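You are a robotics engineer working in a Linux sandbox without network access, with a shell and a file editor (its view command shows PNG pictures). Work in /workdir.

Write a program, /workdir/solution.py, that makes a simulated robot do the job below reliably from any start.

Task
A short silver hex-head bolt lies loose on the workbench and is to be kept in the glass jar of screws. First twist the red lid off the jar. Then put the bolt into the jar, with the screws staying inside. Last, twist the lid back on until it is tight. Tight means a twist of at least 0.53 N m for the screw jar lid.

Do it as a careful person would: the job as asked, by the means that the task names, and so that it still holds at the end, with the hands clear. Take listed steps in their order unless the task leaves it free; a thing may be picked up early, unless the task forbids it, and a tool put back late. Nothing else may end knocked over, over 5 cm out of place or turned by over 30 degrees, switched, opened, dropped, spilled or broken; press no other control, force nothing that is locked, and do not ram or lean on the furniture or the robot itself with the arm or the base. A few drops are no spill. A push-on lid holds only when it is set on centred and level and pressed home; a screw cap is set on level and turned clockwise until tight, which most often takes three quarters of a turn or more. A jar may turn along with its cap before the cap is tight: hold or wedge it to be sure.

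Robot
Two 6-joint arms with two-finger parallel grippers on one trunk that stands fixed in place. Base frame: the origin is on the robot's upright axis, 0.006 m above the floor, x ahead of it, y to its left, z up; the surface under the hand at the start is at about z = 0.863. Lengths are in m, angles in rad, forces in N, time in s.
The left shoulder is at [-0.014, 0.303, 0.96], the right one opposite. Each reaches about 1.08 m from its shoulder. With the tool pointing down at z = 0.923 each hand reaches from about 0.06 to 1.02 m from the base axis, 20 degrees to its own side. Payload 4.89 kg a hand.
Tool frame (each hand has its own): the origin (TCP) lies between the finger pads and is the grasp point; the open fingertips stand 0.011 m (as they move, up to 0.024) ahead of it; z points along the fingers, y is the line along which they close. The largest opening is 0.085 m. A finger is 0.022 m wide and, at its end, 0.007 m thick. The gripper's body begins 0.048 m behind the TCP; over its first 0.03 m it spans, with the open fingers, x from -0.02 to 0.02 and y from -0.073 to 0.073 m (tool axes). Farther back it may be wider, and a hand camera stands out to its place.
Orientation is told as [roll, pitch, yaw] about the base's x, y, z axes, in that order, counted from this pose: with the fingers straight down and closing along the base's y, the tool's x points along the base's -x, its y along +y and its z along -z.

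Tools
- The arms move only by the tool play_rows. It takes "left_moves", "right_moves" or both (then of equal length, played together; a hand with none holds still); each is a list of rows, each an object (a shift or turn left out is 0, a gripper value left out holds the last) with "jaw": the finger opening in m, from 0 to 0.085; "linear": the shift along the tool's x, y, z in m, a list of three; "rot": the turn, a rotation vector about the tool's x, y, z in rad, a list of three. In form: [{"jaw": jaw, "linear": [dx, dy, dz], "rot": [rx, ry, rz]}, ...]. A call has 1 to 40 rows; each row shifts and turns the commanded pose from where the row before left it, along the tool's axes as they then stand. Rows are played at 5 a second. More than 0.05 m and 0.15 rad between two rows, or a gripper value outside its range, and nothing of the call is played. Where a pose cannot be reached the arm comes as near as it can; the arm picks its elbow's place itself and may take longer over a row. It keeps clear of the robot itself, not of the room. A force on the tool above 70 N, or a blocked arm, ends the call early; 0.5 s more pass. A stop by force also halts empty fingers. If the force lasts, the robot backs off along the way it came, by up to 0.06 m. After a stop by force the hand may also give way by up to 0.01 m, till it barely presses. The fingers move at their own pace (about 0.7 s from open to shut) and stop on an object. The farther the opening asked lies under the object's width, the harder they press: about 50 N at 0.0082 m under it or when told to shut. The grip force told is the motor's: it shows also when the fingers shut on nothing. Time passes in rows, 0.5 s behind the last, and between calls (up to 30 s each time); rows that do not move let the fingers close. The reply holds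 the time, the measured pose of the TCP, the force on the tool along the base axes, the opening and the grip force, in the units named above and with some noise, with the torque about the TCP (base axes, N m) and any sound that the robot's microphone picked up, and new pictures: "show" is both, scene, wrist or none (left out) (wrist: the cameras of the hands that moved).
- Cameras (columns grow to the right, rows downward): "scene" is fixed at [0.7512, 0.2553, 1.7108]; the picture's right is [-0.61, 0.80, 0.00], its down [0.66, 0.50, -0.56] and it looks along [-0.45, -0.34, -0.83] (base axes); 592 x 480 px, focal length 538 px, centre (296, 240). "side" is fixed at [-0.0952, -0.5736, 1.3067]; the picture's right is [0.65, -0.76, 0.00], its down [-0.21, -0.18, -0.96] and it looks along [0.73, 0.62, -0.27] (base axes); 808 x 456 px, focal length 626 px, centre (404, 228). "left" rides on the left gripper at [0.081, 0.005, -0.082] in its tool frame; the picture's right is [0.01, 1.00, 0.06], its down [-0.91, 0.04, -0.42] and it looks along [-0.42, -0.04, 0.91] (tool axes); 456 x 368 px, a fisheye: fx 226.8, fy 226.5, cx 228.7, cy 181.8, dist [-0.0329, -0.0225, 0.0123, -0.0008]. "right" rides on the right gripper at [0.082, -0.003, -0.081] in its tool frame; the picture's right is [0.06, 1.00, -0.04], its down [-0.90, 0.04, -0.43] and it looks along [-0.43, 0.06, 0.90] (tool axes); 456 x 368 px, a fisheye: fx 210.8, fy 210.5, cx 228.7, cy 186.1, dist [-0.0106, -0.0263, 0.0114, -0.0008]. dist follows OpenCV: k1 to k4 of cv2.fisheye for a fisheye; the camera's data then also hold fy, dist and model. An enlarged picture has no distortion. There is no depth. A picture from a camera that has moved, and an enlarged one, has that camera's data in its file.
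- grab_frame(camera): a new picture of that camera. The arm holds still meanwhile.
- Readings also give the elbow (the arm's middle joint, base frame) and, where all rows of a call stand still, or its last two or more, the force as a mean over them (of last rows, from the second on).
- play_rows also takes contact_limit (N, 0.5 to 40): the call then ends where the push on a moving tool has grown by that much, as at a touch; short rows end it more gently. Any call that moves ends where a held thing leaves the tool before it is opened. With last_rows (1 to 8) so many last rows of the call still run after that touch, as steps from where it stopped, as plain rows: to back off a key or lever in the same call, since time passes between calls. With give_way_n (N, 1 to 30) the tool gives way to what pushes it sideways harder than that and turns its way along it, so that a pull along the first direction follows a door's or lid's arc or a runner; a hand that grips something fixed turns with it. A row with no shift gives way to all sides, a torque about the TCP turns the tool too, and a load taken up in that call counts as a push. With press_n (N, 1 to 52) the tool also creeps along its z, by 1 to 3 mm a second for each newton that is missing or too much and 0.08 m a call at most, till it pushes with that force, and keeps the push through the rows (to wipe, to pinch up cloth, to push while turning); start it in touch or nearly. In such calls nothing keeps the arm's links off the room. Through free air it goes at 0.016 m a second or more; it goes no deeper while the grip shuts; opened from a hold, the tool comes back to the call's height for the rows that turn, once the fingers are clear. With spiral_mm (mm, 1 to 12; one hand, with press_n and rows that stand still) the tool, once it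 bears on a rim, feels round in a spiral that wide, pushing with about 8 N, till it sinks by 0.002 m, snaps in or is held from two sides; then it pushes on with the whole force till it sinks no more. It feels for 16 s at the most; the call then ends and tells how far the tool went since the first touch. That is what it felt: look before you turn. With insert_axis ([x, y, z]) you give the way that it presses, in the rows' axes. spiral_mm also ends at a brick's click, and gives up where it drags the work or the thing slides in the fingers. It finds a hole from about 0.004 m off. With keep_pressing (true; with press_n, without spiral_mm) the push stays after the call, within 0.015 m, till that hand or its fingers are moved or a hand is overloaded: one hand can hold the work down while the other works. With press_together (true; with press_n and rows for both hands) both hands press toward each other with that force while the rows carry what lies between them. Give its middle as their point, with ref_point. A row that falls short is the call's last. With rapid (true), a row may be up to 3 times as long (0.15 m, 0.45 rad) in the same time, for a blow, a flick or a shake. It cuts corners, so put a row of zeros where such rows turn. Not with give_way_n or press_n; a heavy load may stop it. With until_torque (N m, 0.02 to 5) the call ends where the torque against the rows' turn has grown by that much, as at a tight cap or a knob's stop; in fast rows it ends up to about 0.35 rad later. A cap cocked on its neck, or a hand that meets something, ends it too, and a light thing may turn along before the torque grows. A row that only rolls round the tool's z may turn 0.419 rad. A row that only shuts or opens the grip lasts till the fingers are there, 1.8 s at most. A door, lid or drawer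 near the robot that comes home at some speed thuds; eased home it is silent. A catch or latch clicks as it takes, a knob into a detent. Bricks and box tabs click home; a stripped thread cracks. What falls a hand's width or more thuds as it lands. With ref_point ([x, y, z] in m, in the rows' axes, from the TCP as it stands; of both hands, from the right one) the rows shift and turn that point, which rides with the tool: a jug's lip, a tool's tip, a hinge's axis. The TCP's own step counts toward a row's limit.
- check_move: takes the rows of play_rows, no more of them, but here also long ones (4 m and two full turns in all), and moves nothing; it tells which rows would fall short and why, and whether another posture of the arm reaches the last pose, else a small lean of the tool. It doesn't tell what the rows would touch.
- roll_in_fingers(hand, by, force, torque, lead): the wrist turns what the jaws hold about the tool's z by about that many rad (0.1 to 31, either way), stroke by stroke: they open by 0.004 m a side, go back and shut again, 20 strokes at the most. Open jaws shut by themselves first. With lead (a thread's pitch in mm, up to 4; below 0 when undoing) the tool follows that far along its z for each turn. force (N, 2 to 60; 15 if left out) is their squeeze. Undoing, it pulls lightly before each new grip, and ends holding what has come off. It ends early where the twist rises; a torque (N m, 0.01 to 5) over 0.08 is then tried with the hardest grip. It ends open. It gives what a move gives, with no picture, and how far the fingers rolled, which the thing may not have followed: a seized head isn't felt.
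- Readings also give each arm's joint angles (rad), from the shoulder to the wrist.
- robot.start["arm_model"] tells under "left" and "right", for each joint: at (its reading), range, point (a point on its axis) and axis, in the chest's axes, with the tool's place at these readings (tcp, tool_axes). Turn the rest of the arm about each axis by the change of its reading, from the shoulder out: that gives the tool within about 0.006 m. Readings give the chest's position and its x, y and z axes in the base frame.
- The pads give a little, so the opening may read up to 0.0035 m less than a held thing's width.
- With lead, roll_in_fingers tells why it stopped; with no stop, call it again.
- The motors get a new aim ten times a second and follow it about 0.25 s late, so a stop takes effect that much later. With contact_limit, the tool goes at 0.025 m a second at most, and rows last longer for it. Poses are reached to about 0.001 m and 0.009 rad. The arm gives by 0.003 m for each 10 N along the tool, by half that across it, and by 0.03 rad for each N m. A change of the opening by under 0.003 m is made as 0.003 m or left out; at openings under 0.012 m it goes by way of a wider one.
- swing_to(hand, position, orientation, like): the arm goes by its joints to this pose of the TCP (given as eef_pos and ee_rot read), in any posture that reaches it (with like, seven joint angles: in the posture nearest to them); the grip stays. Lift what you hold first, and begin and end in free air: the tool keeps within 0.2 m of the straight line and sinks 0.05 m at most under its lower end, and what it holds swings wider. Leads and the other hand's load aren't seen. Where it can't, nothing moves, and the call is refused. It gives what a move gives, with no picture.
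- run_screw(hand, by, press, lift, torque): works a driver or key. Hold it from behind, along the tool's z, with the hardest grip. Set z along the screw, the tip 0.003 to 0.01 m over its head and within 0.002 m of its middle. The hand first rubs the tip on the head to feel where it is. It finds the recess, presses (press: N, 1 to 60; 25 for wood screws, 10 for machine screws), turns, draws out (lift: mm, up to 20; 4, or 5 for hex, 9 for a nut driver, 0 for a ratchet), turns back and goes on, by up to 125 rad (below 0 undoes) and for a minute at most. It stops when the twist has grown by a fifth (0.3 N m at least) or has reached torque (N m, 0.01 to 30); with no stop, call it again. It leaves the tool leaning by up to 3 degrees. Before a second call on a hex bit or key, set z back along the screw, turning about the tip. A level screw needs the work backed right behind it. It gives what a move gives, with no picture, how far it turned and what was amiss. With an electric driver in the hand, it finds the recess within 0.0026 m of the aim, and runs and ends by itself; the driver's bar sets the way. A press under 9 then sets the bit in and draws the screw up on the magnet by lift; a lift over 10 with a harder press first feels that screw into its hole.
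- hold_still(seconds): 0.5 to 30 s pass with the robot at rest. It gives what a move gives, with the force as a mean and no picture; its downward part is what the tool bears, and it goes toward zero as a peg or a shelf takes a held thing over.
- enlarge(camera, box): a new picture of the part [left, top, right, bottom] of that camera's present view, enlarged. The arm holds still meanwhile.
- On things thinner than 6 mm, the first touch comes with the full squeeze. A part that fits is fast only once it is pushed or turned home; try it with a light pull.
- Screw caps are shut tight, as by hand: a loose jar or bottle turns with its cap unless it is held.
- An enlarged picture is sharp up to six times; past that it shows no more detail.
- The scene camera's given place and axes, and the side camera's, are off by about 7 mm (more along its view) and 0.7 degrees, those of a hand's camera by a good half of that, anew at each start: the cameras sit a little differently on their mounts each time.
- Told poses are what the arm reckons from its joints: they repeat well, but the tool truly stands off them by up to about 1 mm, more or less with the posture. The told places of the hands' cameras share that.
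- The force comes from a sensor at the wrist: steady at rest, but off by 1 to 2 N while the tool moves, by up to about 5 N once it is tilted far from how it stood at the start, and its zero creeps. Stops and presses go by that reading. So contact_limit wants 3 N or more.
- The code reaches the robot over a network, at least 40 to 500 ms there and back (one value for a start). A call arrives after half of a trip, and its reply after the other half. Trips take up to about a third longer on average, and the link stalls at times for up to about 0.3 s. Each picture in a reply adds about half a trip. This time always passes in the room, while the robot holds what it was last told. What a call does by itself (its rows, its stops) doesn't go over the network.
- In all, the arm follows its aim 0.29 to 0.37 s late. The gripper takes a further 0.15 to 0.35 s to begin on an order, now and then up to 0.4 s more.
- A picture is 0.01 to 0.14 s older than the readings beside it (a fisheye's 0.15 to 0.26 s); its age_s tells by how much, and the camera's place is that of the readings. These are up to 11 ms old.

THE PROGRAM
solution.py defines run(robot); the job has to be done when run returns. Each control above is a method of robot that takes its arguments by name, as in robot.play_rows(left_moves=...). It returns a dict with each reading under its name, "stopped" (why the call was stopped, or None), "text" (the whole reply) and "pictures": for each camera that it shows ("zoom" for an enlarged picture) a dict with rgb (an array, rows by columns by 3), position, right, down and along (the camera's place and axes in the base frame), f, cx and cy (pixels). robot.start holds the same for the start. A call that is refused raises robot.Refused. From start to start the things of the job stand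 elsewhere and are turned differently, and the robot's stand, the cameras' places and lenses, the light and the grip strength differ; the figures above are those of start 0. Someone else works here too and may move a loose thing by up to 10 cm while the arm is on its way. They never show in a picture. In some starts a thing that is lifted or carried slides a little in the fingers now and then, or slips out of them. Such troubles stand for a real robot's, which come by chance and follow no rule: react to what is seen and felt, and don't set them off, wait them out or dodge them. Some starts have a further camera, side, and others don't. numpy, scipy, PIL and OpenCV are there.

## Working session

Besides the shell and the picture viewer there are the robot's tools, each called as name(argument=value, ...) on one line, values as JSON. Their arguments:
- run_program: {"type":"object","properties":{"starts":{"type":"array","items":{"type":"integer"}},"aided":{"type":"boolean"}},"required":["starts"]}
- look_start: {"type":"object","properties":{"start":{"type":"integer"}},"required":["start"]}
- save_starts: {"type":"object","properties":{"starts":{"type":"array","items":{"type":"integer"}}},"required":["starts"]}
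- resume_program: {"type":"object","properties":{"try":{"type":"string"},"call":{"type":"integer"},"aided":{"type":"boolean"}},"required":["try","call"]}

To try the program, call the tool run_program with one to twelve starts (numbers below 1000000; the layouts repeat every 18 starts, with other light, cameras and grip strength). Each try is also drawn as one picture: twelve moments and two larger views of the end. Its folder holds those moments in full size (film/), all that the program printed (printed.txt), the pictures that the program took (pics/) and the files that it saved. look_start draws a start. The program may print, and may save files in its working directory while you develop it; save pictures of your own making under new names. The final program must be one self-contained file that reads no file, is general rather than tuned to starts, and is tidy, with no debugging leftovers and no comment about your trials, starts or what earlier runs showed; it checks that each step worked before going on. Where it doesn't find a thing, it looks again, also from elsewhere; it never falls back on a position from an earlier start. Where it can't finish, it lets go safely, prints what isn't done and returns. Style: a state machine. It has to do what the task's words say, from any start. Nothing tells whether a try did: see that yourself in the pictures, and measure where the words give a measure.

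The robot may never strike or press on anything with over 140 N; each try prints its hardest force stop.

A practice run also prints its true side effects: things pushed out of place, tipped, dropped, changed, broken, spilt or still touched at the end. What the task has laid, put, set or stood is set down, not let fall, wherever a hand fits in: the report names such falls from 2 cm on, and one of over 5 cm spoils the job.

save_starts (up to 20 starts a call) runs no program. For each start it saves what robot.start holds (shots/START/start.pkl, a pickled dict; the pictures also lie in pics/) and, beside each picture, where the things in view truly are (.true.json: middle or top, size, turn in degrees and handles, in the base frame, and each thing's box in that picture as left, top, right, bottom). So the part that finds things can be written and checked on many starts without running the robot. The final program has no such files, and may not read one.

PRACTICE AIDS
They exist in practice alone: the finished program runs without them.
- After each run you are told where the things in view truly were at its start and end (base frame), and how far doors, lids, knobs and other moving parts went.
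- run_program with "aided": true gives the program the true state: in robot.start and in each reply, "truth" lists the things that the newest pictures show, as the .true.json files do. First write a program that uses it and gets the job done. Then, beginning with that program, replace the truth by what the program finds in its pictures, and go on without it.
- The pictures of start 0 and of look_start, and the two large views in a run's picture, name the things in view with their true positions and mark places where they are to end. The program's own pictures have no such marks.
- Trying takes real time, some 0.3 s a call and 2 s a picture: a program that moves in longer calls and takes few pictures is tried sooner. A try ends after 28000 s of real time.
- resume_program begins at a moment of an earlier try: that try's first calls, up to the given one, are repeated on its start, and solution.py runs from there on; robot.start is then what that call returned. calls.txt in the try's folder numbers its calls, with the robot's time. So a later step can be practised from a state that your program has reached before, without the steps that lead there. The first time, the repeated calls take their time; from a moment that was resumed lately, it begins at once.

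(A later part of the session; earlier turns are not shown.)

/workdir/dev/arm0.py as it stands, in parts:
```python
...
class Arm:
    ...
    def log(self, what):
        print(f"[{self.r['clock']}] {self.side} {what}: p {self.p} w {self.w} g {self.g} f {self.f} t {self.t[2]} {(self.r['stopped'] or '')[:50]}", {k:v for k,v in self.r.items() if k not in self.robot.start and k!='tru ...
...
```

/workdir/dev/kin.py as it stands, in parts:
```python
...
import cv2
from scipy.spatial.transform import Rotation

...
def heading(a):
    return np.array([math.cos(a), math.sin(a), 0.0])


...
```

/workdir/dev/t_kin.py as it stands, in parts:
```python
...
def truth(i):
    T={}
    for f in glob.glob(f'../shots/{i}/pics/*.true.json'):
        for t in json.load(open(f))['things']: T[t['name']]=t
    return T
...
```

View /workdir/pics/m.png

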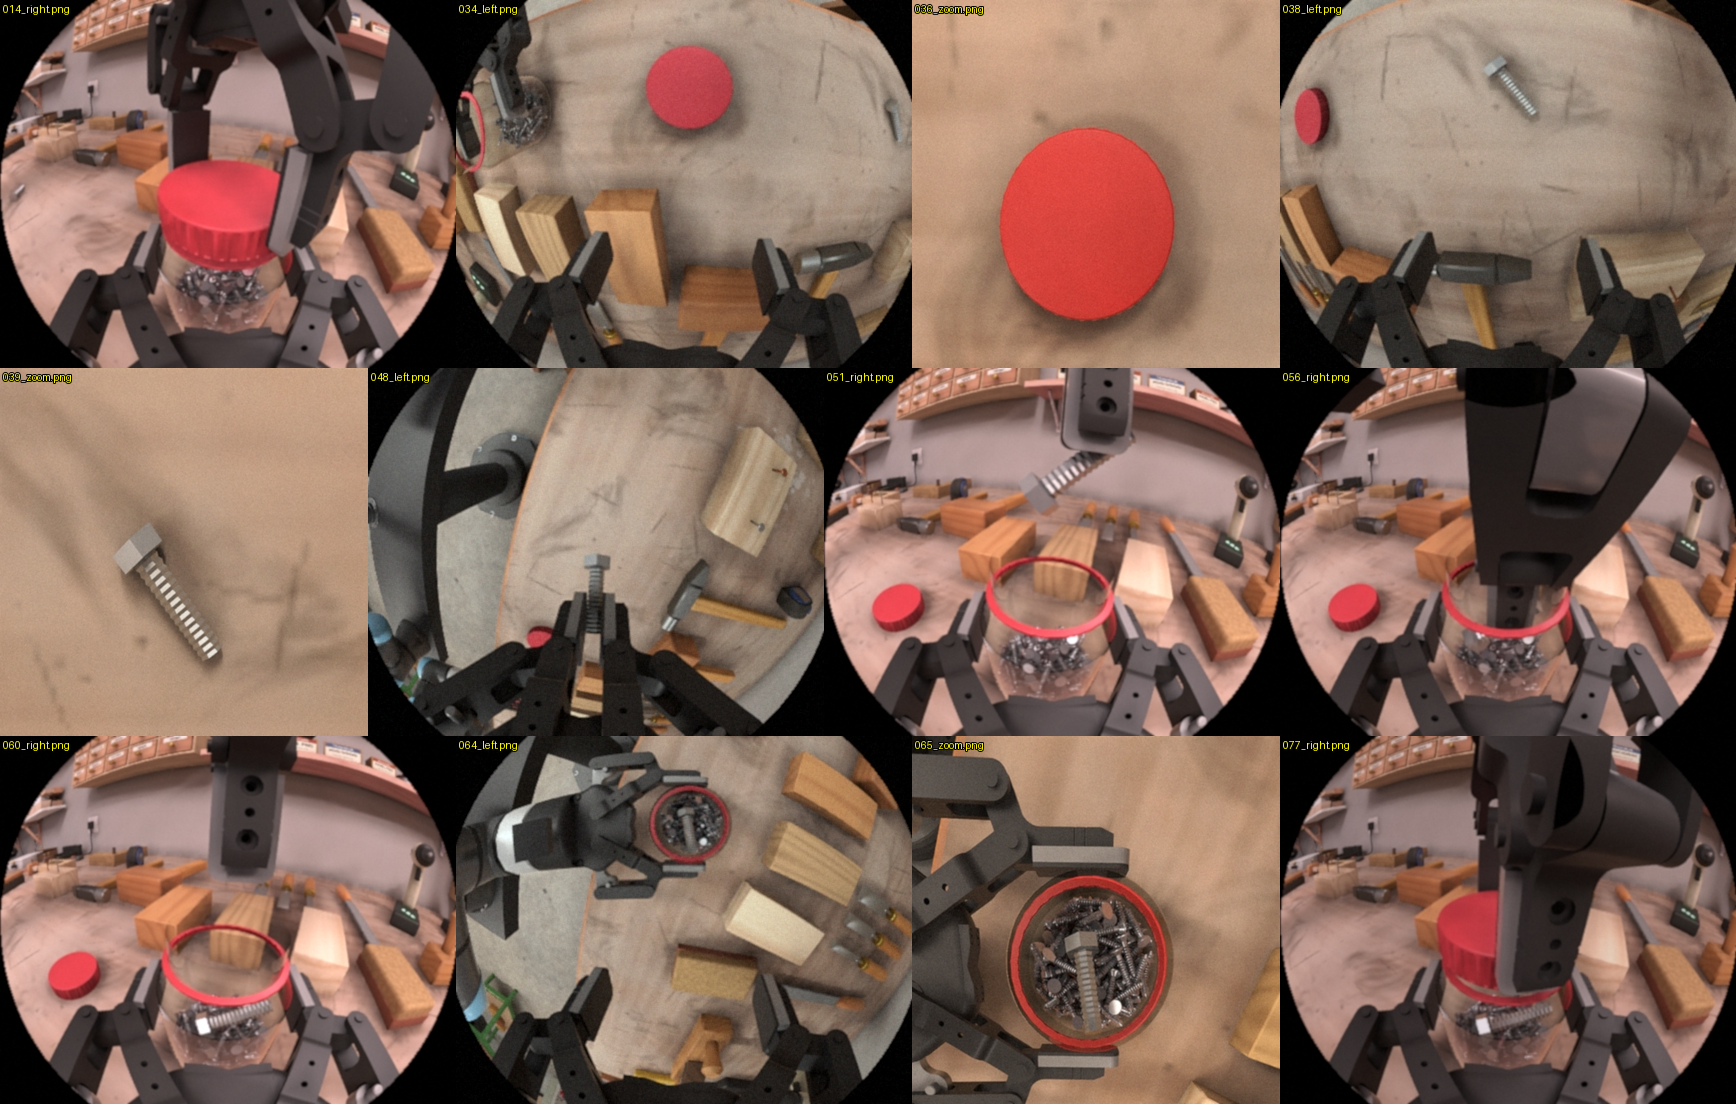

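save_starts(starts=[18,19,20,21,22,23,24,25,26,27,28,29,30,31,32,33,34,35,36,37])

```text
shots/18: start.pkl, pics/000_scene.true.json, pics/000_right.true.json, pics/000_left.true.json, pics/000_side.true.json
shots/19: start.pkl, pics/000_scene.true.json, pics/000_right.true.json, pics/000_left.true.json, pics/000_side.true.json
shots/20: start.pkl, pics/000_scene.true.json, pics/000_right.true.json, pics/000_left.true.json, pics/000_side.true.json
shots/21: start.pkl, pics/000_scene.true.json, pics/000_right.true.json, pics/000_left.true.json, pics/000_side.true.json
shots/22: start.pkl, pics/000_scene.true.json, pics/000_right.true.json, pics/000_left.true.json, pics/000_side.true.json
shots/23: start.pkl, pics/000_scene.true.json, pics/000_right.true.json, pics/000_left.true.json, pics/000_side.true.json
shots/24: start.pkl, pics/000_scene.true.json, pics/000_right.true.json, pics/000_left.true.json, pics/000_side.true.json
shots/25: start.pkl, pics/000_scene.true.json, pics/000_right.true.json, pics/000_left.true.json, pics/000_side.true.json
shots/26: start.pkl, pics/000_scene.true.json, pics/000_right.true.json, pics/000_left.true.json, pics/000_side.true.json
shots/27: start.pkl, pics/000_scene.true.json, pics/000_right.true.json, pics/000_left.true.json, pics/000_side.true.json
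shots/28: start.pkl, pics/000_scene.true.json, pics/000_right.true.json, pics/000_left.true.json, pics/000_side.true.json
shots/29: start.pkl, pics/000_scene.true.json, pics/000_right.true.json, pics/000_left.true.json, pics/000_side.true.json
shots/30: start.pkl, pics/000_scene.true.json, pics/000_right.true.json, pics/000_left.true.json, pics/000_side.true.json
shots/31: start.pkl, pics/000_scene.true.json, pics/000_right.true.json, pics/000_left.true.json, pics/000_side.true.json
shots/32: start.pkl, pics/000_scene.true.json, pics/000_right.true.json, pics/000_left.true.json, pics/000_side.true.json
shots/33: start.pkl, pics/000_scene.true.json, pics/000_right.true.json, pics/000_left.true.json, pics/000_side.true.json
shots/34: start.pkl, pics/000_scene.true.json, pics/000_right.true.json, pics/000_left.true.json, pics/000_side.true.json
shots/35: start.pkl, pics/000_scene.true.json, pics/000_right.true.json, pics/000_left.true.json, pics/000_side.true.json
shots/36: start.pkl, pics/000_scene.true.json, pics/000_right.true.json, pics/000_left.true.json, pics/000_side.true.json
shots/37: start.pkl, pics/000_scene.true.json, pics/000_right.true.json, pics/000_left.true.json, pics/000_side.true.json
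```

save_starts(starts=[38,39,40,41,42,43,44,45,46,47,48,49,50,51,52,53,61,67,79,85])

```text
shots/38: start.pkl, pics/000_scene.true.json, pics/000_right.true.json, pics/000_left.true.json, pics/000_side.true.json
shots/39: start.pkl, pics/000_scene.true.json, pics/000_right.true.json, pics/000_left.true.json, pics/000_side.true.json
shots/40: start.pkl, pics/000_scene.true.json, pics/000_right.true.json, pics/000_left.true.json, pics/000_side.true.json
shots/41: start.pkl, pics/000_scene.true.json, pics/000_right.true.json, pics/000_left.true.json, pics/000_side.true.json
shots/42: start.pkl, pics/000_scene.true.json, pics/000_right.true.json, pics/000_left.true.json, pics/000_side.true.json
shots/43: start.pkl, pics/000_scene.true.json, pics/000_right.true.json, pics/000_left.true.json, pics/000_side.true.json
shots/44: start.pkl, pics/000_scene.true.json, pics/000_right.true.json, pics/000_left.true.json, pics/000_side.true.json
shots/45: start.pkl, pics/000_scene.true.json, pics/000_right.true.json, pics/000_left.true.json, pics/000_side.true.json
shots/46: start.pkl, pics/000_scene.true.json, pics/000_right.true.json, pics/000_left.true.json, pics/000_side.true.json
shots/47: start.pkl, pics/000_scene.true.json, pics/000_right.true.json, pics/000_left.true.json, pics/000_side.true.json
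shots/48: start.pkl, pics/000_scene.true.json, pics/000_right.true.json, pics/000_left.true.json, pics/000_side.true.json
shots/49: start.pkl, pics/000_scene.true.json, pics/000_right.true.json, pics/000_left.true.json, pics/000_side.true.json
shots/50: start.pkl, pics/000_scene.true.json, pics/000_right.true.json, pics/000_left.true.json, pics/000_side.true.json
shots/51: start.pkl, pics/000_scene.true.json, pics/000_right.true.json, pics/000_left.true.json, pics/000_side.true.json
shots/52: start.pkl, pics/000_scene.true.json, pics/000_right.true.json, pics/000_left.true.json, pics/000_side.true.json
shots/53: start.pkl, pics/000_scene.true.json, pics/000_right.true.json, pics/000_left.true.json, pics/000_side.true.json
shots/61: start.pkl, pics/000_scene.true.json, pics/000_right.true.json, pics/000_left.true.json, pics/000_side.true.json
shots/67: start.pkl, pics/000_scene.true.json, pics/000_right.true.json, pics/000_left.true.json, pics/000_side.true.json
shots/79: start.pkl, pics/000_scene.true.json, pics/000_right.true.json, pics/000_left.true.json, pics/000_side.true.json
shots/85: start.pkl, pics/000_scene.true.json, pics/000_right.true.json, pics/000_left.true.json, pics/000_side.true.json
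```

```bash
cd /workdir/dev; cat > t2.py <<'E'
from t_kin import *
S=sorted((int(p.split('/')[-1]) for p in glob.glob('../shots/*')),key=lambda i:(i%18,i))
last=-1
for i in S:
    T=truth(i); s=pickle.load(open(f'../shots/{i}/start.pkl','rb'))
    j,b,l=T['screw jar'],T['short hex bolt'],T['screw jar lid']
    if i%18!=last: print()
    last=i%18
    odd=(j['size']!=[0.072,0.072,0.098] or b['size']!=[0.047,0.017,0.016] or b['tilt'])
    print(i,'' if 'side' in s['pictures'] else 'noside',j['centre'][:2],b['centre'][:2],int(b['yaw']),j['foot_top_z'][0],(j['size'],b['size'],b['tilt']) if odd else '',end=' | ')
E
python3 t2.py
```

```text
0  [0.507, -0.188] [0.499, 0.186] 39 0.863  | 18  [0.506, -0.189] [0.499, 0.186] 39 0.863  | 36  [0.507, -0.188] [0.499, 0.186] 39 0.863  | 
1  [0.42, -0.247] [0.459, 0.03] 51 0.876  | 19  [0.42, -0.247] [0.459, 0.03] 51 0.876  | 37  [0.42, -0.247] [0.459, 0.03] 51 0.876  | 
2  [0.501, 0.032] [0.677, 0.156] 160 0.871  | 20  [0.501, 0.032] [0.677, 0.156] 160 0.871  | 38  [0.501, 0.032] [0.677, 0.156] 160 0.871  | 
3  [0.487, -0.042] [0.543, 0.345] 102 0.867  | 21  [0.487, -0.042] [0.543, 0.345] 102 0.867  | 39  [0.487, -0.042] [0.543, 0.345] 102 0.867  | 
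4  [0.486, -0.072] [0.624, 0.118] 141 0.867  | 22  [0.486, -0.072] [0.624, 0.118] 141 0.867  | 40  [0.486, -0.072] [0.624, 0.118] 141 0.867  | 
5  [0.529, 0.017] [0.534, 0.183] -110 0.868  | 23  [0.529, 0.017] [0.534, 0.183] -110 0.868  | 41  [0.529, 0.017] [0.534, 0.183] -110 0.868  | 
6  [0.587, 0.004] [0.617, 0.187] 169 0.876  | 24  [0.587, 0.004] [0.617, 0.187] 169 0.876  | 42  [0.587, 0.004] [0.617, 0.187] 169 0.876  | 
7  [0.613, 0.095] [0.642, 0.176] 143 0.873  | 25  [0.613, 0.095] [0.642, 0.176] 143 0.873  | 43  [0.613, 0.095] [0.642, 0.176] 143 0.873  | 61  [0.613, 0.095] [0.642, 0.176] 143 0.873  | 79  [0.613, 0.095] [0.642, 0.176] 143 0.873  | 
8  [0.399, -0.143] [0.488, -0.045] 70 0.869  | 26  [0.399, -0.143] [0.488, -0.045] 70 0.869  | 44  [0.399, -0.143] [0.488, -0.045] 70 0.869  | 
9  [0.595, -0.142] [0.415, 0.299] 176 0.861  | 27  [0.595, -0.142] [0.415, 0.299] 176 0.861  | 45  [0.595, -0.142] [0.415, 0.299] 176 0.861  | 
10  [0.456, -0.045] [0.597, 0.288] 163 0.877  | 28  [0.456, -0.045] [0.597, 0.288] 163 0.877  | 46  [0.456, -0.045] [0.597, 0.288] 163 0.877  | 
11  [0.462, -0.19] [0.596, 0.393] 130 0.874  | 29  [0.462, -0.19] [0.596, 0.393] 130 0.874  | 47  [0.462, -0.19] [0.596, 0.393] 130 0.874  | 
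12  [0.484, -0.305] [0.592, 0.239] -109 0.862  | 30  [0.484, -0.305] [0.592, 0.239] -109 0.862  | 48  [0.484, -0.305] [0.592, 0.24] -109 0.862  | 
13  [0.619, -0.341] [0.534, 0.265] -81 0.869  | 31  [0.619, -0.341] [0.534, 0.265] -81 0.869  | 49  [0.619, -0.341] [0.534, 0.265] -81 0.869  | 67  [0.619, -0.341] [0.534, 0.265] -81 0.869  | 85  [0.619, -0.341] [0.534, 0.265] -81 0.869  | 
14  [0.51, 0.02] [0.487, 0.269] -173 0.878  | 32  [0.51, 0.02] [0.487, 0.269] -173 0.878  | 50  [0.51, 0.02] [0.487, 0.269] -173 0.878  | 
15  [0.502, -0.105] [0.558, -0.004] 56 0.877  | 33  [0.502, -0.105] [0.558, -0.004] 56 0.877  | 51  [0.502, -0.105] [0.558, -0.004] 56 0.877  | 
16  [0.56, -0.172] [0.562, 0.063] 147 0.874  | 34  [0.56, -0.172] [0.562, 0.063] 147 0.874  | 52  [0.56, -0.172] [0.562, 0.063] 147 0.874  | 
17  [0.501, -0.148] [0.631, 0.212] 176 0.876  | 35  [0.501, -0.148] [0.631, 0.212] 176 0.876  | 53  [0.501, -0.148] [0.631, 0.212] 176 0.876  | 
```

```bash
cd /workdir/dev && cat > vis.py <<'E'


BENCH_Z = 0.863
LID_TOP, LID_RADIUS, LID_HEIGHT = 0.102, 0.0305, 0.015
BOLT_LENGTH, SHANK, HEAD, HEAD_LENGTH = 0.047, 0.010, 0.017, 0.007
AREA_MIDDLE, AREA_HALF = np.array([0.58, 0.0]), np.array([0.30, 0.62])


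class View:
    """A picture with its camera."""

    def __init__(self, name, data):
        self.name, self.rgb = name, np.asarray(data["rgb"], np.uint8)
        self.position = np.array(data["position"], float)
        self.axes = np.array([data["right"], data["down"], data["along"]], float)
        self.focal = np.array([data["f"], data.get("fy", data["f"])], float)
        self.centre = np.array([data["cx"], data["cy"]], float)
        self.fisheye = [*data["dist"][::-1], 1.0] if data.get("model") == "fisheye" else None
        self.size = np.array(self.rgb.shape[1::-1])

    def project(self, points):
        d = (np.asarray(points, float) - self.position) @ self.axes.T
        if self.fisheye is None:
            scale = 1 / np.maximum(d[..., 2], 1e-3)
        else:
            r = np.maximum(np.hypot(d[..., 0], d[..., 1]), 1e-9)
            angle = np.arctan2(r, d[..., 2])
            scale = angle * np.polyval(self.fisheye, np.minimum(angle, 1.5) ** 2) / r
        return self.centre + self.focal * d[..., :2] * scale[..., None]

    def rays(self, pixels):
        d = (np.asarray(pixels, float) - self.centre) / self.focal
        if self.fisheye is not None:
            angle = r = np.maximum(np.linalg.norm(d, axis=-1, keepdims=True), 1e-9)
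            for _ in range(8):
                angle = r / np.polyval(self.fisheye, angle ** 2)
            d = d * np.tan(np.minimum(angle, 1.55)) / r
        d = np.concatenate([d, np.ones_like(d[..., :1])], -1) @ self.axes
        return d / np.linalg.norm(d, axis=-1, keepdims=True)

    def on_plane(self, pixels, z):
        d = self.rays(pixels)
        return self.position + d * (z - self.position[2]) / np.minimum(d[..., 2:], -1e-3)

    def shows(self, pixels, margin=2):
        inside = np.all((pixels >= margin) & (pixels <= self.size - 1 - margin), -1)
        if self.fisheye is not None:
            inside &= np.linalg.norm(pixels - self.centre, axis=-1) < self.size[0] / 2 - 8 - margin
        return inside

    def plan(self, middle, half, cell):
        """The level plane through middle as a map (rows along x, columns along y): colours, what is seen, places."""
        nx, ny = np.broadcast_to(np.round(np.asarray(half) / cell).astype(int), 2)
        i, j = np.mgrid[-nx:nx + 1, -ny:ny + 1]
        places = middle + cell * np.dstack([i, j, 0 * i])
        pixels = self.project(places).astype(np.float32)
        rgb = cv2.remap(self.rgb, pixels[..., 0], pixels[..., 1], cv2.INTER_LINEAR, borderMode=cv2.BORDER_REPLICATE)
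        return rgb, self.shows(pixels), places


def at_height(p, z):
    return np.array([p[0], p[1], z])


def blur(image, sigma):
    return cv2.GaussianBlur(image.astype(np.float32), (0, 0), sigma)


def disc(radius):
    r = int(round(radius))
    return cv2.getStructuringElement(cv2.MORPH_ELLIPSE, (2 * r + 1, 2 * r + 1))


def red_mask(rgb):
    r, g, b = np.moveaxis(blur(rgb, 0.8), -1, 0)
    return ((r > 60) & (r - g > 0.36 * r) & (g - b < 0.2 * (r - b)) & (b - g < 0.45 * (r - g))).astype(np.uint8)


def lid_outline(top, radius=LID_RADIUS, axes=np.eye(3), count=48):
    """Points on the lid's upper and lower edge; the third of the axes points up through it."""
    angles = np.arange(count) * 2 * math.pi / count
    edge = top + radius * (np.outer(np.cos(angles), axes[:, 0]) + np.outer(np.sin(angles), axes[:, 1]))
    return np.vstack([edge, edge - LID_HEIGHT * axes[:, 2]])


def find_lid(views, z):
    """Roughly where the top of the red lid is, given its likely height; None if no picture shows it."""
    sightings = []
    for view in views:
        mask = cv2.morphologyEx(red_mask(view.rgb), cv2.MORPH_OPEN, disc(2))
        count, labels, stats, centres = cv2.connectedComponentsWithStats(mask)
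        for k in range(1, count):
            top = at_height(view.on_plane(centres[k], z - LID_HEIGHT / 2), z)
            if stats[k, cv2.CC_STAT_AREA] < 40 or np.any(np.abs(top[:2] - AREA_MIDDLE) > AREA_HALF):
                continue
            shape = np.zeros_like(mask)
            cv2.fillConvexPoly(shape, cv2.convexHull(view.project(lid_outline(top)).round().astype(np.int32)), 1)
            overlap = np.sum((labels == k) & (shape > 0)) / np.sum((labels == k) | (shape > 0))
            if overlap > 0.45:
                sightings.append((overlap ** 4, top))
    groups = [[s for s in sightings if np.linalg.norm(s[1] - top) < 0.05] for _, top in sightings]
    best = max(groups, key=lambda group: sum(s[0] for s in group), default=[])
    if sum(s[0] for s in best) < 0.15:
        return None
    return np.average([s[1] for s in best], axis=0, weights=[s[0] for s in best])


def bar(length, width, angle, cell, size):
    """A soft-edged rectangle in the middle of a small map."""
    i, j = np.mgrid[-size:size + 1, -size:size + 1] * cell
    along, across = i * math.cos(angle) + j * math.sin(angle), j * math.cos(angle) - i * math.sin(angle)
    return (np.clip((length / 2 - abs(along)) / cell + 0.5, 0, 1) * np.clip((width / 2 - abs(across)) / cell + 0.5, 0, 1)).astype(np.float32)


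def steel_map(rgb, cell):
    """How much greyer than the wood round it each cell of a map is, and how much it differs at all."""
    wood = cv2.medianBlur(rgb, int(0.06 / cell) | 1)
    change = np.log((blur(rgb, 0.7) + 12) / (wood + 12.0))
    greyer = change[..., 2] - change[..., 0]
    return greyer.astype(np.float32), np.abs(change.mean(-1)).astype(np.float32)


def bolt_candidates(views, bench, count=6):
    """Places where the pictures show something like a small grey bar on plain wood, the likeliest first."""
    cell, total, weight = 0.002, 0.0, 0.0
    for view in views:
        rgb, seen, places = view.plan(at_height(AREA_MIDDLE, bench + SHANK / 2), AREA_HALF, cell)
        greyer, shade = steel_map(rgb, cell)
        odd = np.minimum(np.maximum(greyer, 0) + 0.35 * shade, 0.35)
        busy = np.minimum(np.abs(greyer) + 0.35 * shade, 0.35)
        score = 0.0
        for angle in np.arange(12) * math.pi / 12:
            inner = bar(BOLT_LENGTH - 0.004, SHANK, angle, cell, 24)
            around = bar(BOLT_LENGTH + 0.036, 0.046, angle, cell, 24) - bar(BOLT_LENGTH + 0.016, 0.026, angle, cell, 24)
            score = np.maximum(score, cv2.filter2D(odd, -1, inner / inner.sum()) - 2 * cv2.filter2D(busy, -1, around / around.sum()))
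        total = total + blur(cv2.dilate(score * seen, disc(0.010 / cell)), 0.004 / cell)
    found = []
    for _ in range(count):
        k = np.unravel_index(np.argmax(total), total.shape)
        found.append((places[k], total[k]))
        total[np.linalg.norm(places - places[k], axis=-1) < 0.04] = 0
    return found
E
cat > t3.py <<'E'
from t_kin import *
import time
exec(open('vis.py').read())
S=sorted((int(p.split('/')[-1]) for p in glob.glob('../shots/*')),key=lambda i:(i%18,i))
out=[]
for i in S:
    T=truth(i); s=pickle.load(open(f'../shots/{i}/start.pkl','rb'))
    j,b,l=T['screw jar'],T['short hex bolt'],T['screw jar lid']
    V=[View(n,c) for n,c in s['pictures'].items() if n!='side']
    p=find_lid(V,BENCH_Z+LID_TOP+0.005)
    single=''.join('-' if (q:=find_lid([v],BENCH_Z+LID_TOP)) is None else 'y' if np.linalg.norm(q[:2]-j['centre'][:2])<0.04 else 'X' for v in V)
    t=time.time();C=bolt_candidates(V,j['foot_top_z'][0]);t=time.time()-t
    d=[np.linalg.norm(c[0][:2]-b['centre'][:2]) for c in C]; k=int(np.argmin(d))
    out.append(f"{i}: {1000*np.linalg.norm(p[:2]-j['centre'][:2]):.0f} {single} r{k} {1000*d[k]:.0f} {C[k][1]:.2f}/{C[0 if k else 1][1]:.2f}")
print(' | '.join(out),t)
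E
python3 t3.py
```

```text
0: 2 yyy r0 4 0.30/0.26 | 18: 9 -yy r2 13 0.19/0.25 | 36: 2 yyy r0 1 0.45/0.31 | 1: 7 yyy r0 4 0.44/0.22 | 19: 2 yyy r0 2 0.49/0.29 | 37: 6 yyy r0 8 0.45/0.27 | 2: 4 yyy r0 5 0.42/0.30 | 20: 2 yyy r0 1 0.38/0.23 | 38: 1 yyy r0 11 0.40/0.30 | 3: 11 yyy r0 13 0.40/0.26 | 21: 5 yyy r0 7 0.45/0.32 | 39: 2 yyy r0 1 0.46/0.30 | 4: 4 yy- r0 4 0.49/0.45 | 22: 6 -yy r1 6 0.45/0.50 | 40: 4 yyy r0 3 0.43/0.28 | 5: 3 yyy r0 7 0.34/0.26 | 23: 5 yyy r0 4 0.43/0.28 | 41: 4 yyy r0 5 0.41/0.29 | 6: 4 yy- r0 6 0.49/0.39 | 24: 5 yyy r1 8 0.43/0.47 | 42: 10 yyy r0 4 0.53/0.22 | 7: 1 y-y r0 3 0.38/0.21 | 25: 1 y-y r0 13 0.38/0.35 | 43: 12 -y- r0 4 0.49/0.33 | 61: 3 yyy r0 8 0.27/0.26 | 79: 5 yyy r0 4 0.40/0.24 | 8: 3 yyy r0 1 0.25/0.20 | 26: 6 -yy r0 6 0.35/0.27 | 44: 4 yyy r0 9 0.29/0.28 | 9: 1 yyy r2 9 0.32/0.37 | 27: 4 yyy r0 4 0.38/0.21 | 45: 7 yyy r0 7 0.37/0.28 | 10: 2 yyy r0 2 0.39/0.24 | 28: 3 yyy r0 2 0.44/0.29 | 46: 8 y-y r0 5 0.39/0.25 | 11: 2 yyy r0 2 0.41/0.22 | 29: 4 yyy r0 8 0.37/0.23 | 47: 5 yy- r0 11 0.26/0.20 | 12: 1 yy- r0 3 0.27/0.25 | 30: 4 yy- r0 2 0.33/0.20 | 48: 5 yyy r0 4 0.41/0.24 | 13: 7 yyy r0 6 0.41/0.17 | 31: 4 yyy r0 15 0.42/0.29 | 49: 13 yyy r0 9 0.53/0.31 | 67: 9 -yy r0 8 0.33/0.23 | 85: 18 Xyy r0 9 0.36/0.19 | 14: 11 yyy r0 9 0.40/0.28 | 32: 3 yyy r0 7 0.42/0.21 | 50: 4 yyy r0 5 0.33/0.20 | 15: 2 yyy r0 2 0.27/0.23 | 33: 4 yyy r0 4 0.36/0.25 | 51: 3 yyy r0 7 0.32/0.21 | 16: 5 yy- r0 4 0.50/0.29 | 34: 5 yyy r0 4 0.49/0.22 | 52: 3 yyy r0 5 0.33/0.23 | 17: 8 yyy r0 5 0.46/0.29 | 35: 6 yyy r0 1 0.40/0.26 | 53: 2 yy- r1 7 0.33/0.34 0.6555624008178711
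```

```bash
cd /workdir/dev && cat > t4.py <<'E'
from t_kin import *
exec(open('vis.py').read())
o=[]
for i,n in [(18,'scene'),(22,'scene'),(26,'scene'),(43,'scene'),(67,'scene'),(85,'scene'),(4,'right'),(6,'right'),(7,'right'),(46,'right'),(47,'left'),(16,'left')]:
    T=truth(i); s=pickle.load(open(f'../shots/{i}/start.pkl','rb'))
    if (i,n) in((4,'right'),(6,'right')): n='left'
    v=View(n,s['pictures'][n]); u=v.project(T['screw jar lid']['centre'])
    a=cv2.getRectSubPix(v.rgb,(120,120),tuple(u)); m=cv2.getRectSubPix(red_mask(v.rgb)*255,(120,120),tuple(u))
    print(i,a[60,60],np.median(a.reshape(-1,3),0))
    o.append(np.vstack([a[...,::-1],np.dstack([m]*3)]))
cv2.imwrite('../pics/m.png',np.hstack(o))
E
python3 t4.py
```

```text
18 [124  43  27] [203. 180. 134.]
22 [224 123  97] [193. 169. 142.]
26 [191 101  75] [180. 137. 109.]
43 [236 118  91] [238. 207. 167.]
67 [192 100  76] [192. 164. 135.]
85 [152 126 107] [173. 132. 113.]
4 [236 160 144] [200. 158. 126.]
6 [255 170 180] [207. 154. 137.]
7 [144  87  76] [158. 124.  98.]
46 [189  78  47] [213. 179. 136.]
47 [248 176 162] [222. 191. 158.]
16 [254 196 207] [211. 172. 157.]
```

View /workdir/pics/m.png

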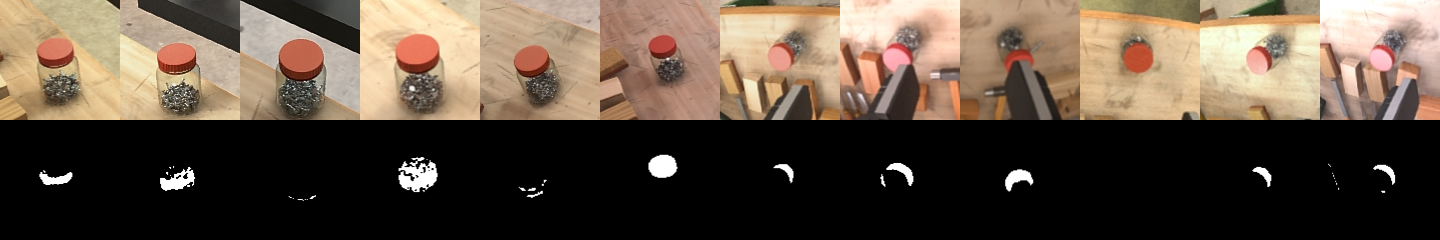

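```bash
cd /workdir/dev && python3 - <<'E'
s=open('vis.py').read()
a=s.index('def red_mask'); b=s.index('def lid_outline')
s=s[:a]+'''def wood_colour(view):
    """The usual colour of the bench in this picture."""
    u, v = np.mgrid[4:view.size[0]:8, 4:view.size[1]:8].reshape(2, -1)
    colours = view.rgb[v, u].astype(float) + 1
    near = np.all(np.abs(view.on_plane(np.c_[u, v], BENCH_Z)[:, :2] - AREA_MIDDLE) < 0.7 * AREA_HALF, axis=1)
    plain = (colours @ [1, -2, 1] < 0.2 * colours[:, 0]) & (colours[:, 1] > 0.6 * np.percentile(colours[:, 1], 80))
    return np.median(colours[plain & near if np.sum(plain & near) > 50 else plain], axis=0) if plain.any() else WOOD


def redness(rgb, wood):
    """Near 0 on wood and grey things, up to about 0.8 on the lid, whatever the colour of the light."""
    balanced = blur(rgb, 0.9) * (WOOD / wood)
    return ((balanced @ [1, -2, 1]) / (balanced[..., 0] + 25)).astype(np.float32)


'''+s[b:]
s=s.replace("AREA_MIDDLE, AREA_HALF = ","WOOD = np.array([200.0, 165.0, 130.0])\nAREA_MIDDLE, AREA_HALF = ")
a=s.index('def find_lid'); b=s.index('    groups = ')
s=s[:a]+'''def lid_sightings(view, z):
    """Red patches of the lid's size and shape, as (weight, place of the top), if that is at height z."""
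    red, found = redness(view.rgb, wood_colour(view)), []
    for level in (0.07, 0.12, 0.2, 0.35):
        mask = cv2.morphologyEx((red > level).astype(np.uint8), cv2.MORPH_OPEN, disc(2))
        count, labels, stats, centres = cv2.connectedComponentsWithStats(mask)
        for k in np.flatnonzero(stats[1:, cv2.CC_STAT_AREA] > 80) + 1:
            top = at_height(view.on_plane(centres[k], z - LID_HEIGHT / 2), z)
            if np.any(np.abs(top[:2] - AREA_MIDDLE) > AREA_HALF):
                continue
            shape, patch = np.zeros_like(mask), labels == k
            cv2.fillConvexPoly(shape, cv2.convexHull(view.project(lid_outline(top)).round().astype(np.int32)), 1)
            overlap = np.sum(patch & (shape > 0)) / np.sum(patch | (shape > 0))
            if overlap > 0.5:
                found.append((overlap ** 4 * min(1.0, np.percentile(red[patch], 85) / 0.3), top))
    return [s for s in found if not any(t[0] > s[0] and np.linalg.norm(t[1] - s[1]) < 0.04 for t in found)]


def find_lid(views, z):
    """Roughly where the top of the red lid is, given its likely height; None if no picture shows it."""
    sightings = [s for view in views for s in lid_sightings(view, z)]
'''+s[b:]
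s+='''

class BenchMap:
    """Where the bench top is, and how far each place on it is from the things that lie about."""

    CELL = 0.004
    MIDDLE, HALF = np.array([0.56, 0.0]), np.array([0.36, 0.64])

    def __init__(self, views, bench, jar, bolt):
        middle, steps, plain = at_height(self.MIDDLE, bench), [], []
        for view in views:
            rgb, seen, places = view.plan(middle, self.HALF, self.CELL)
            shade = np.log(blur(rgb, 1.0) + 20)
            steps.append((np.linalg.norm(np.gradient(shade, axis=0), axis=-1), seen))
            plain.append(seen & self.bare(rgb, wood_colour(view)))
        self.places = places[..., :2]
        self.inward, self.edge = self.front_edge(steps, [jar[:2], bolt[:2]])
        beyond = self.depth(self.places) < 0.025
        own = (np.linalg.norm(self.places - jar[:2], axis=-1) < 0.052) | (np.linalg.norm(self.places - bolt[:2], axis=-1) < 0.04)
        free = np.any([cv2.morphologyEx((p | beyond | own).astype(np.uint8), cv2.MORPH_OPEN, disc(0.036 / self.CELL)) for p in plain], axis=0)
        self.gap = cv2.distanceTransform(cv2.medianBlur(free.astype(np.uint8), 5), cv2.DIST_L2, 5) * self.CELL

    @staticmethod
    def bare(rgb, wood):
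        """Cells of the bench's colour with no outline in them; scratches and soft stains don't count."""
        change = np.log((cv2.medianBlur(rgb, 5) + 20.0) / (wood + 20))
        slope = np.linalg.norm(np.gradient(blur(change, 0.8), axis=(0, 1)), axis=(0, -1))
        return (slope < 0.11) & (np.abs(change[..., 0] - change[..., 2]) < 0.25) & (change.mean(-1) > -0.55)

    def front_edge(self, steps, on_bench):
        """The long straight outline in front of things known to be on the bench: its inward normal and offset."""
        best = (-1.0, None, None)
        offsets, along = np.arange(0.24, 0.66, self.CELL), np.arange(-0.45, 0.45, 0.01)
        for angle in np.arange(-0.45, 0.45, 0.01):
            inward = heading(angle)[:2]
            i, j = self.index(offsets[:, None, None] * inward + along[:, None] * [-inward[1], inward[0]])
            score = 0.0
            for step, seen in steps:
                strength = np.sum(np.minimum(step, 0.1)[i, j] * seen[i, j], axis=1) / (seen[i, j].sum(axis=1) + 15)
                score = score + maximum_filter1d(strength, 5) + 0.2 * strength
            score = score * (offsets < np.min(np.dot(on_bench, inward)))
            if score.max() > best[0]:
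                best = (score.max(), inward, offsets[np.argmax(score)])
        return best[1:]

    def index(self, points):
        cells = np.round((np.asarray(points)[..., :2] - self.places[0, 0]) / self.CELL).astype(int)
        return tuple(np.moveaxis(np.clip(cells, 0, np.array(self.places.shape[:2]) - 1), -1, 0))

    def depth(self, points):
        """How far behind the front edge the points are."""
        return np.asarray(points)[..., :2] @ self.inward - self.edge

    def room(self, points):
        """How far the points are from other things, seen from above."""
        return self.gap[self.index(points)]
'''
open('vis.py','w').write(s)
s=open('kin.py').read().replace("from scipy.spatial","from scipy.ndimage import maximum_filter1d\nfrom scipy.optimize import least_squares\nfrom scipy.spatial"); open('kin.py','w').write(s)
E
cat > t5.py <<'E'
from t_kin import *
import sys
exec(open('vis.py').read())
S=sorted((int(p.split('/')[-1]) for p in glob.glob('../shots/*')),key=lambda i:(i%18,i))
o=[];out=[]
for i in S:
    T=truth(i); s=pickle.load(open(f'../shots/{i}/start.pkl','rb'))
    j,b=T['screw jar'],T['short hex bolt']; z=j['foot_top_z'][0]
    V=[View(n,c) for n,c in s['pictures'].items() if n!='side']
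    p=find_lid(V,BENCH_Z+LID_TOP+0.005)
    single=''.join('-' if (q:=find_lid([v],BENCH_Z+LID_TOP)) is None else '' if np.linalg.norm(q[:2]-j['centre'][:2])<0.06 else 'X' for v in V)
    M=BenchMap(V,z,np.array(j['centre']),np.array(b['centre']))
    out.append(f"{i}: {1000*np.linalg.norm(p[:2]-j['centre'][:2]):.0f}{single} {M.edge:.3f} {M.inward[1]:.2f}")
    if int(sys.argv[1])<=i<int(sys.argv[1])+18:
        rgb,seen,pl=V[1+i%2].plan(at_height(M.MIDDLE,z),M.HALF,M.CELL); rgb=rgb.copy()
        rgb[M.gap==0]=rgb[M.gap==0]*0.6+[0,0,100]; rgb[np.abs(M.depth(pl))<0.002]=(0,255,0); o.append(rgb[...,::-1])
print(' | '.join(out))
o+= [o[0]*0]*2
cv2.imwrite('../pics/m.png',np.vstack([np.hstack(o[k:k+5]) for k in range(0,20,5)]))
E
python3 t5.py 18
```

```text
0: 3 0.404 0.00 | 18: 10 0.396 0.00 | 36: 1 0.400 0.00 | 1: 7 0.368 -0.10 | 19: 2 0.372 -0.09 | 37: 6 0.372 -0.09 | 2: 3 0.460 0.10 | 20: 2 0.456 0.10 | 38: 1 0.456 0.09 | 3: 9 0.424 0.05 | 21: 5 0.428 0.04 | 39: 2 0.432 0.05 | 4: 8 0.408 -0.04 | 22: 4 0.412 -0.01 | 40: 4 0.412 -0.04 | 5: 3 0.460 -0.01 | 23: 5 0.436 0.00 | 41: 4 0.436 -0.01 | 6: 4- 0.372 -0.07 | 24: 5 0.368 -0.07 | 42: 9 0.360 -0.08 | 7: 1 0.452 0.10 | 25: 1- 0.452 0.11 | 43: 8 0.448 0.11 | 61: 3 0.452 0.10 | 79: 4 0.452 0.10 | 8: 1 0.368 -0.02 | 26: 4 0.364 -0.02 | 44: 3 0.376 -0.04 | 9: 3 0.408 0.12 | 27: 4 0.412 0.11 | 45: 5 0.404 0.11 | 10: 2 0.396 -0.06 | 28: 3 0.392 -0.05 | 46: 6 0.388 -0.06 | 11: 2 0.420 -0.06 | 29: 4 0.416 -0.06 | 47: 3 0.420 -0.06 | 12: 3 0.392 -0.07 | 30: 4 0.392 -0.07 | 48: 5 0.388 -0.07 | 13: 9 0.436 0.00 | 31: 9 0.464 0.00 | 49: 13 0.448 -0.01 | 67: 1 0.452 -0.01 | 85: 17 0.428 -0.01 | 14: 12 0.412 0.06 | 32: 3 0.436 0.06 | 50: 1 0.424 0.07 | 15: 2 0.444 -0.01 | 33: 3 0.464 0.00 | 51: 2 0.460 -0.01 | 16: 3 0.428 -0.09 | 34: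 5 0.420 -0.10 | 52: 4 0.428 -0.10 | 17: 7 0.428 -0.07 | 35: 8 0.424 -0.06 | 53: 3 0.436 -0.06
```

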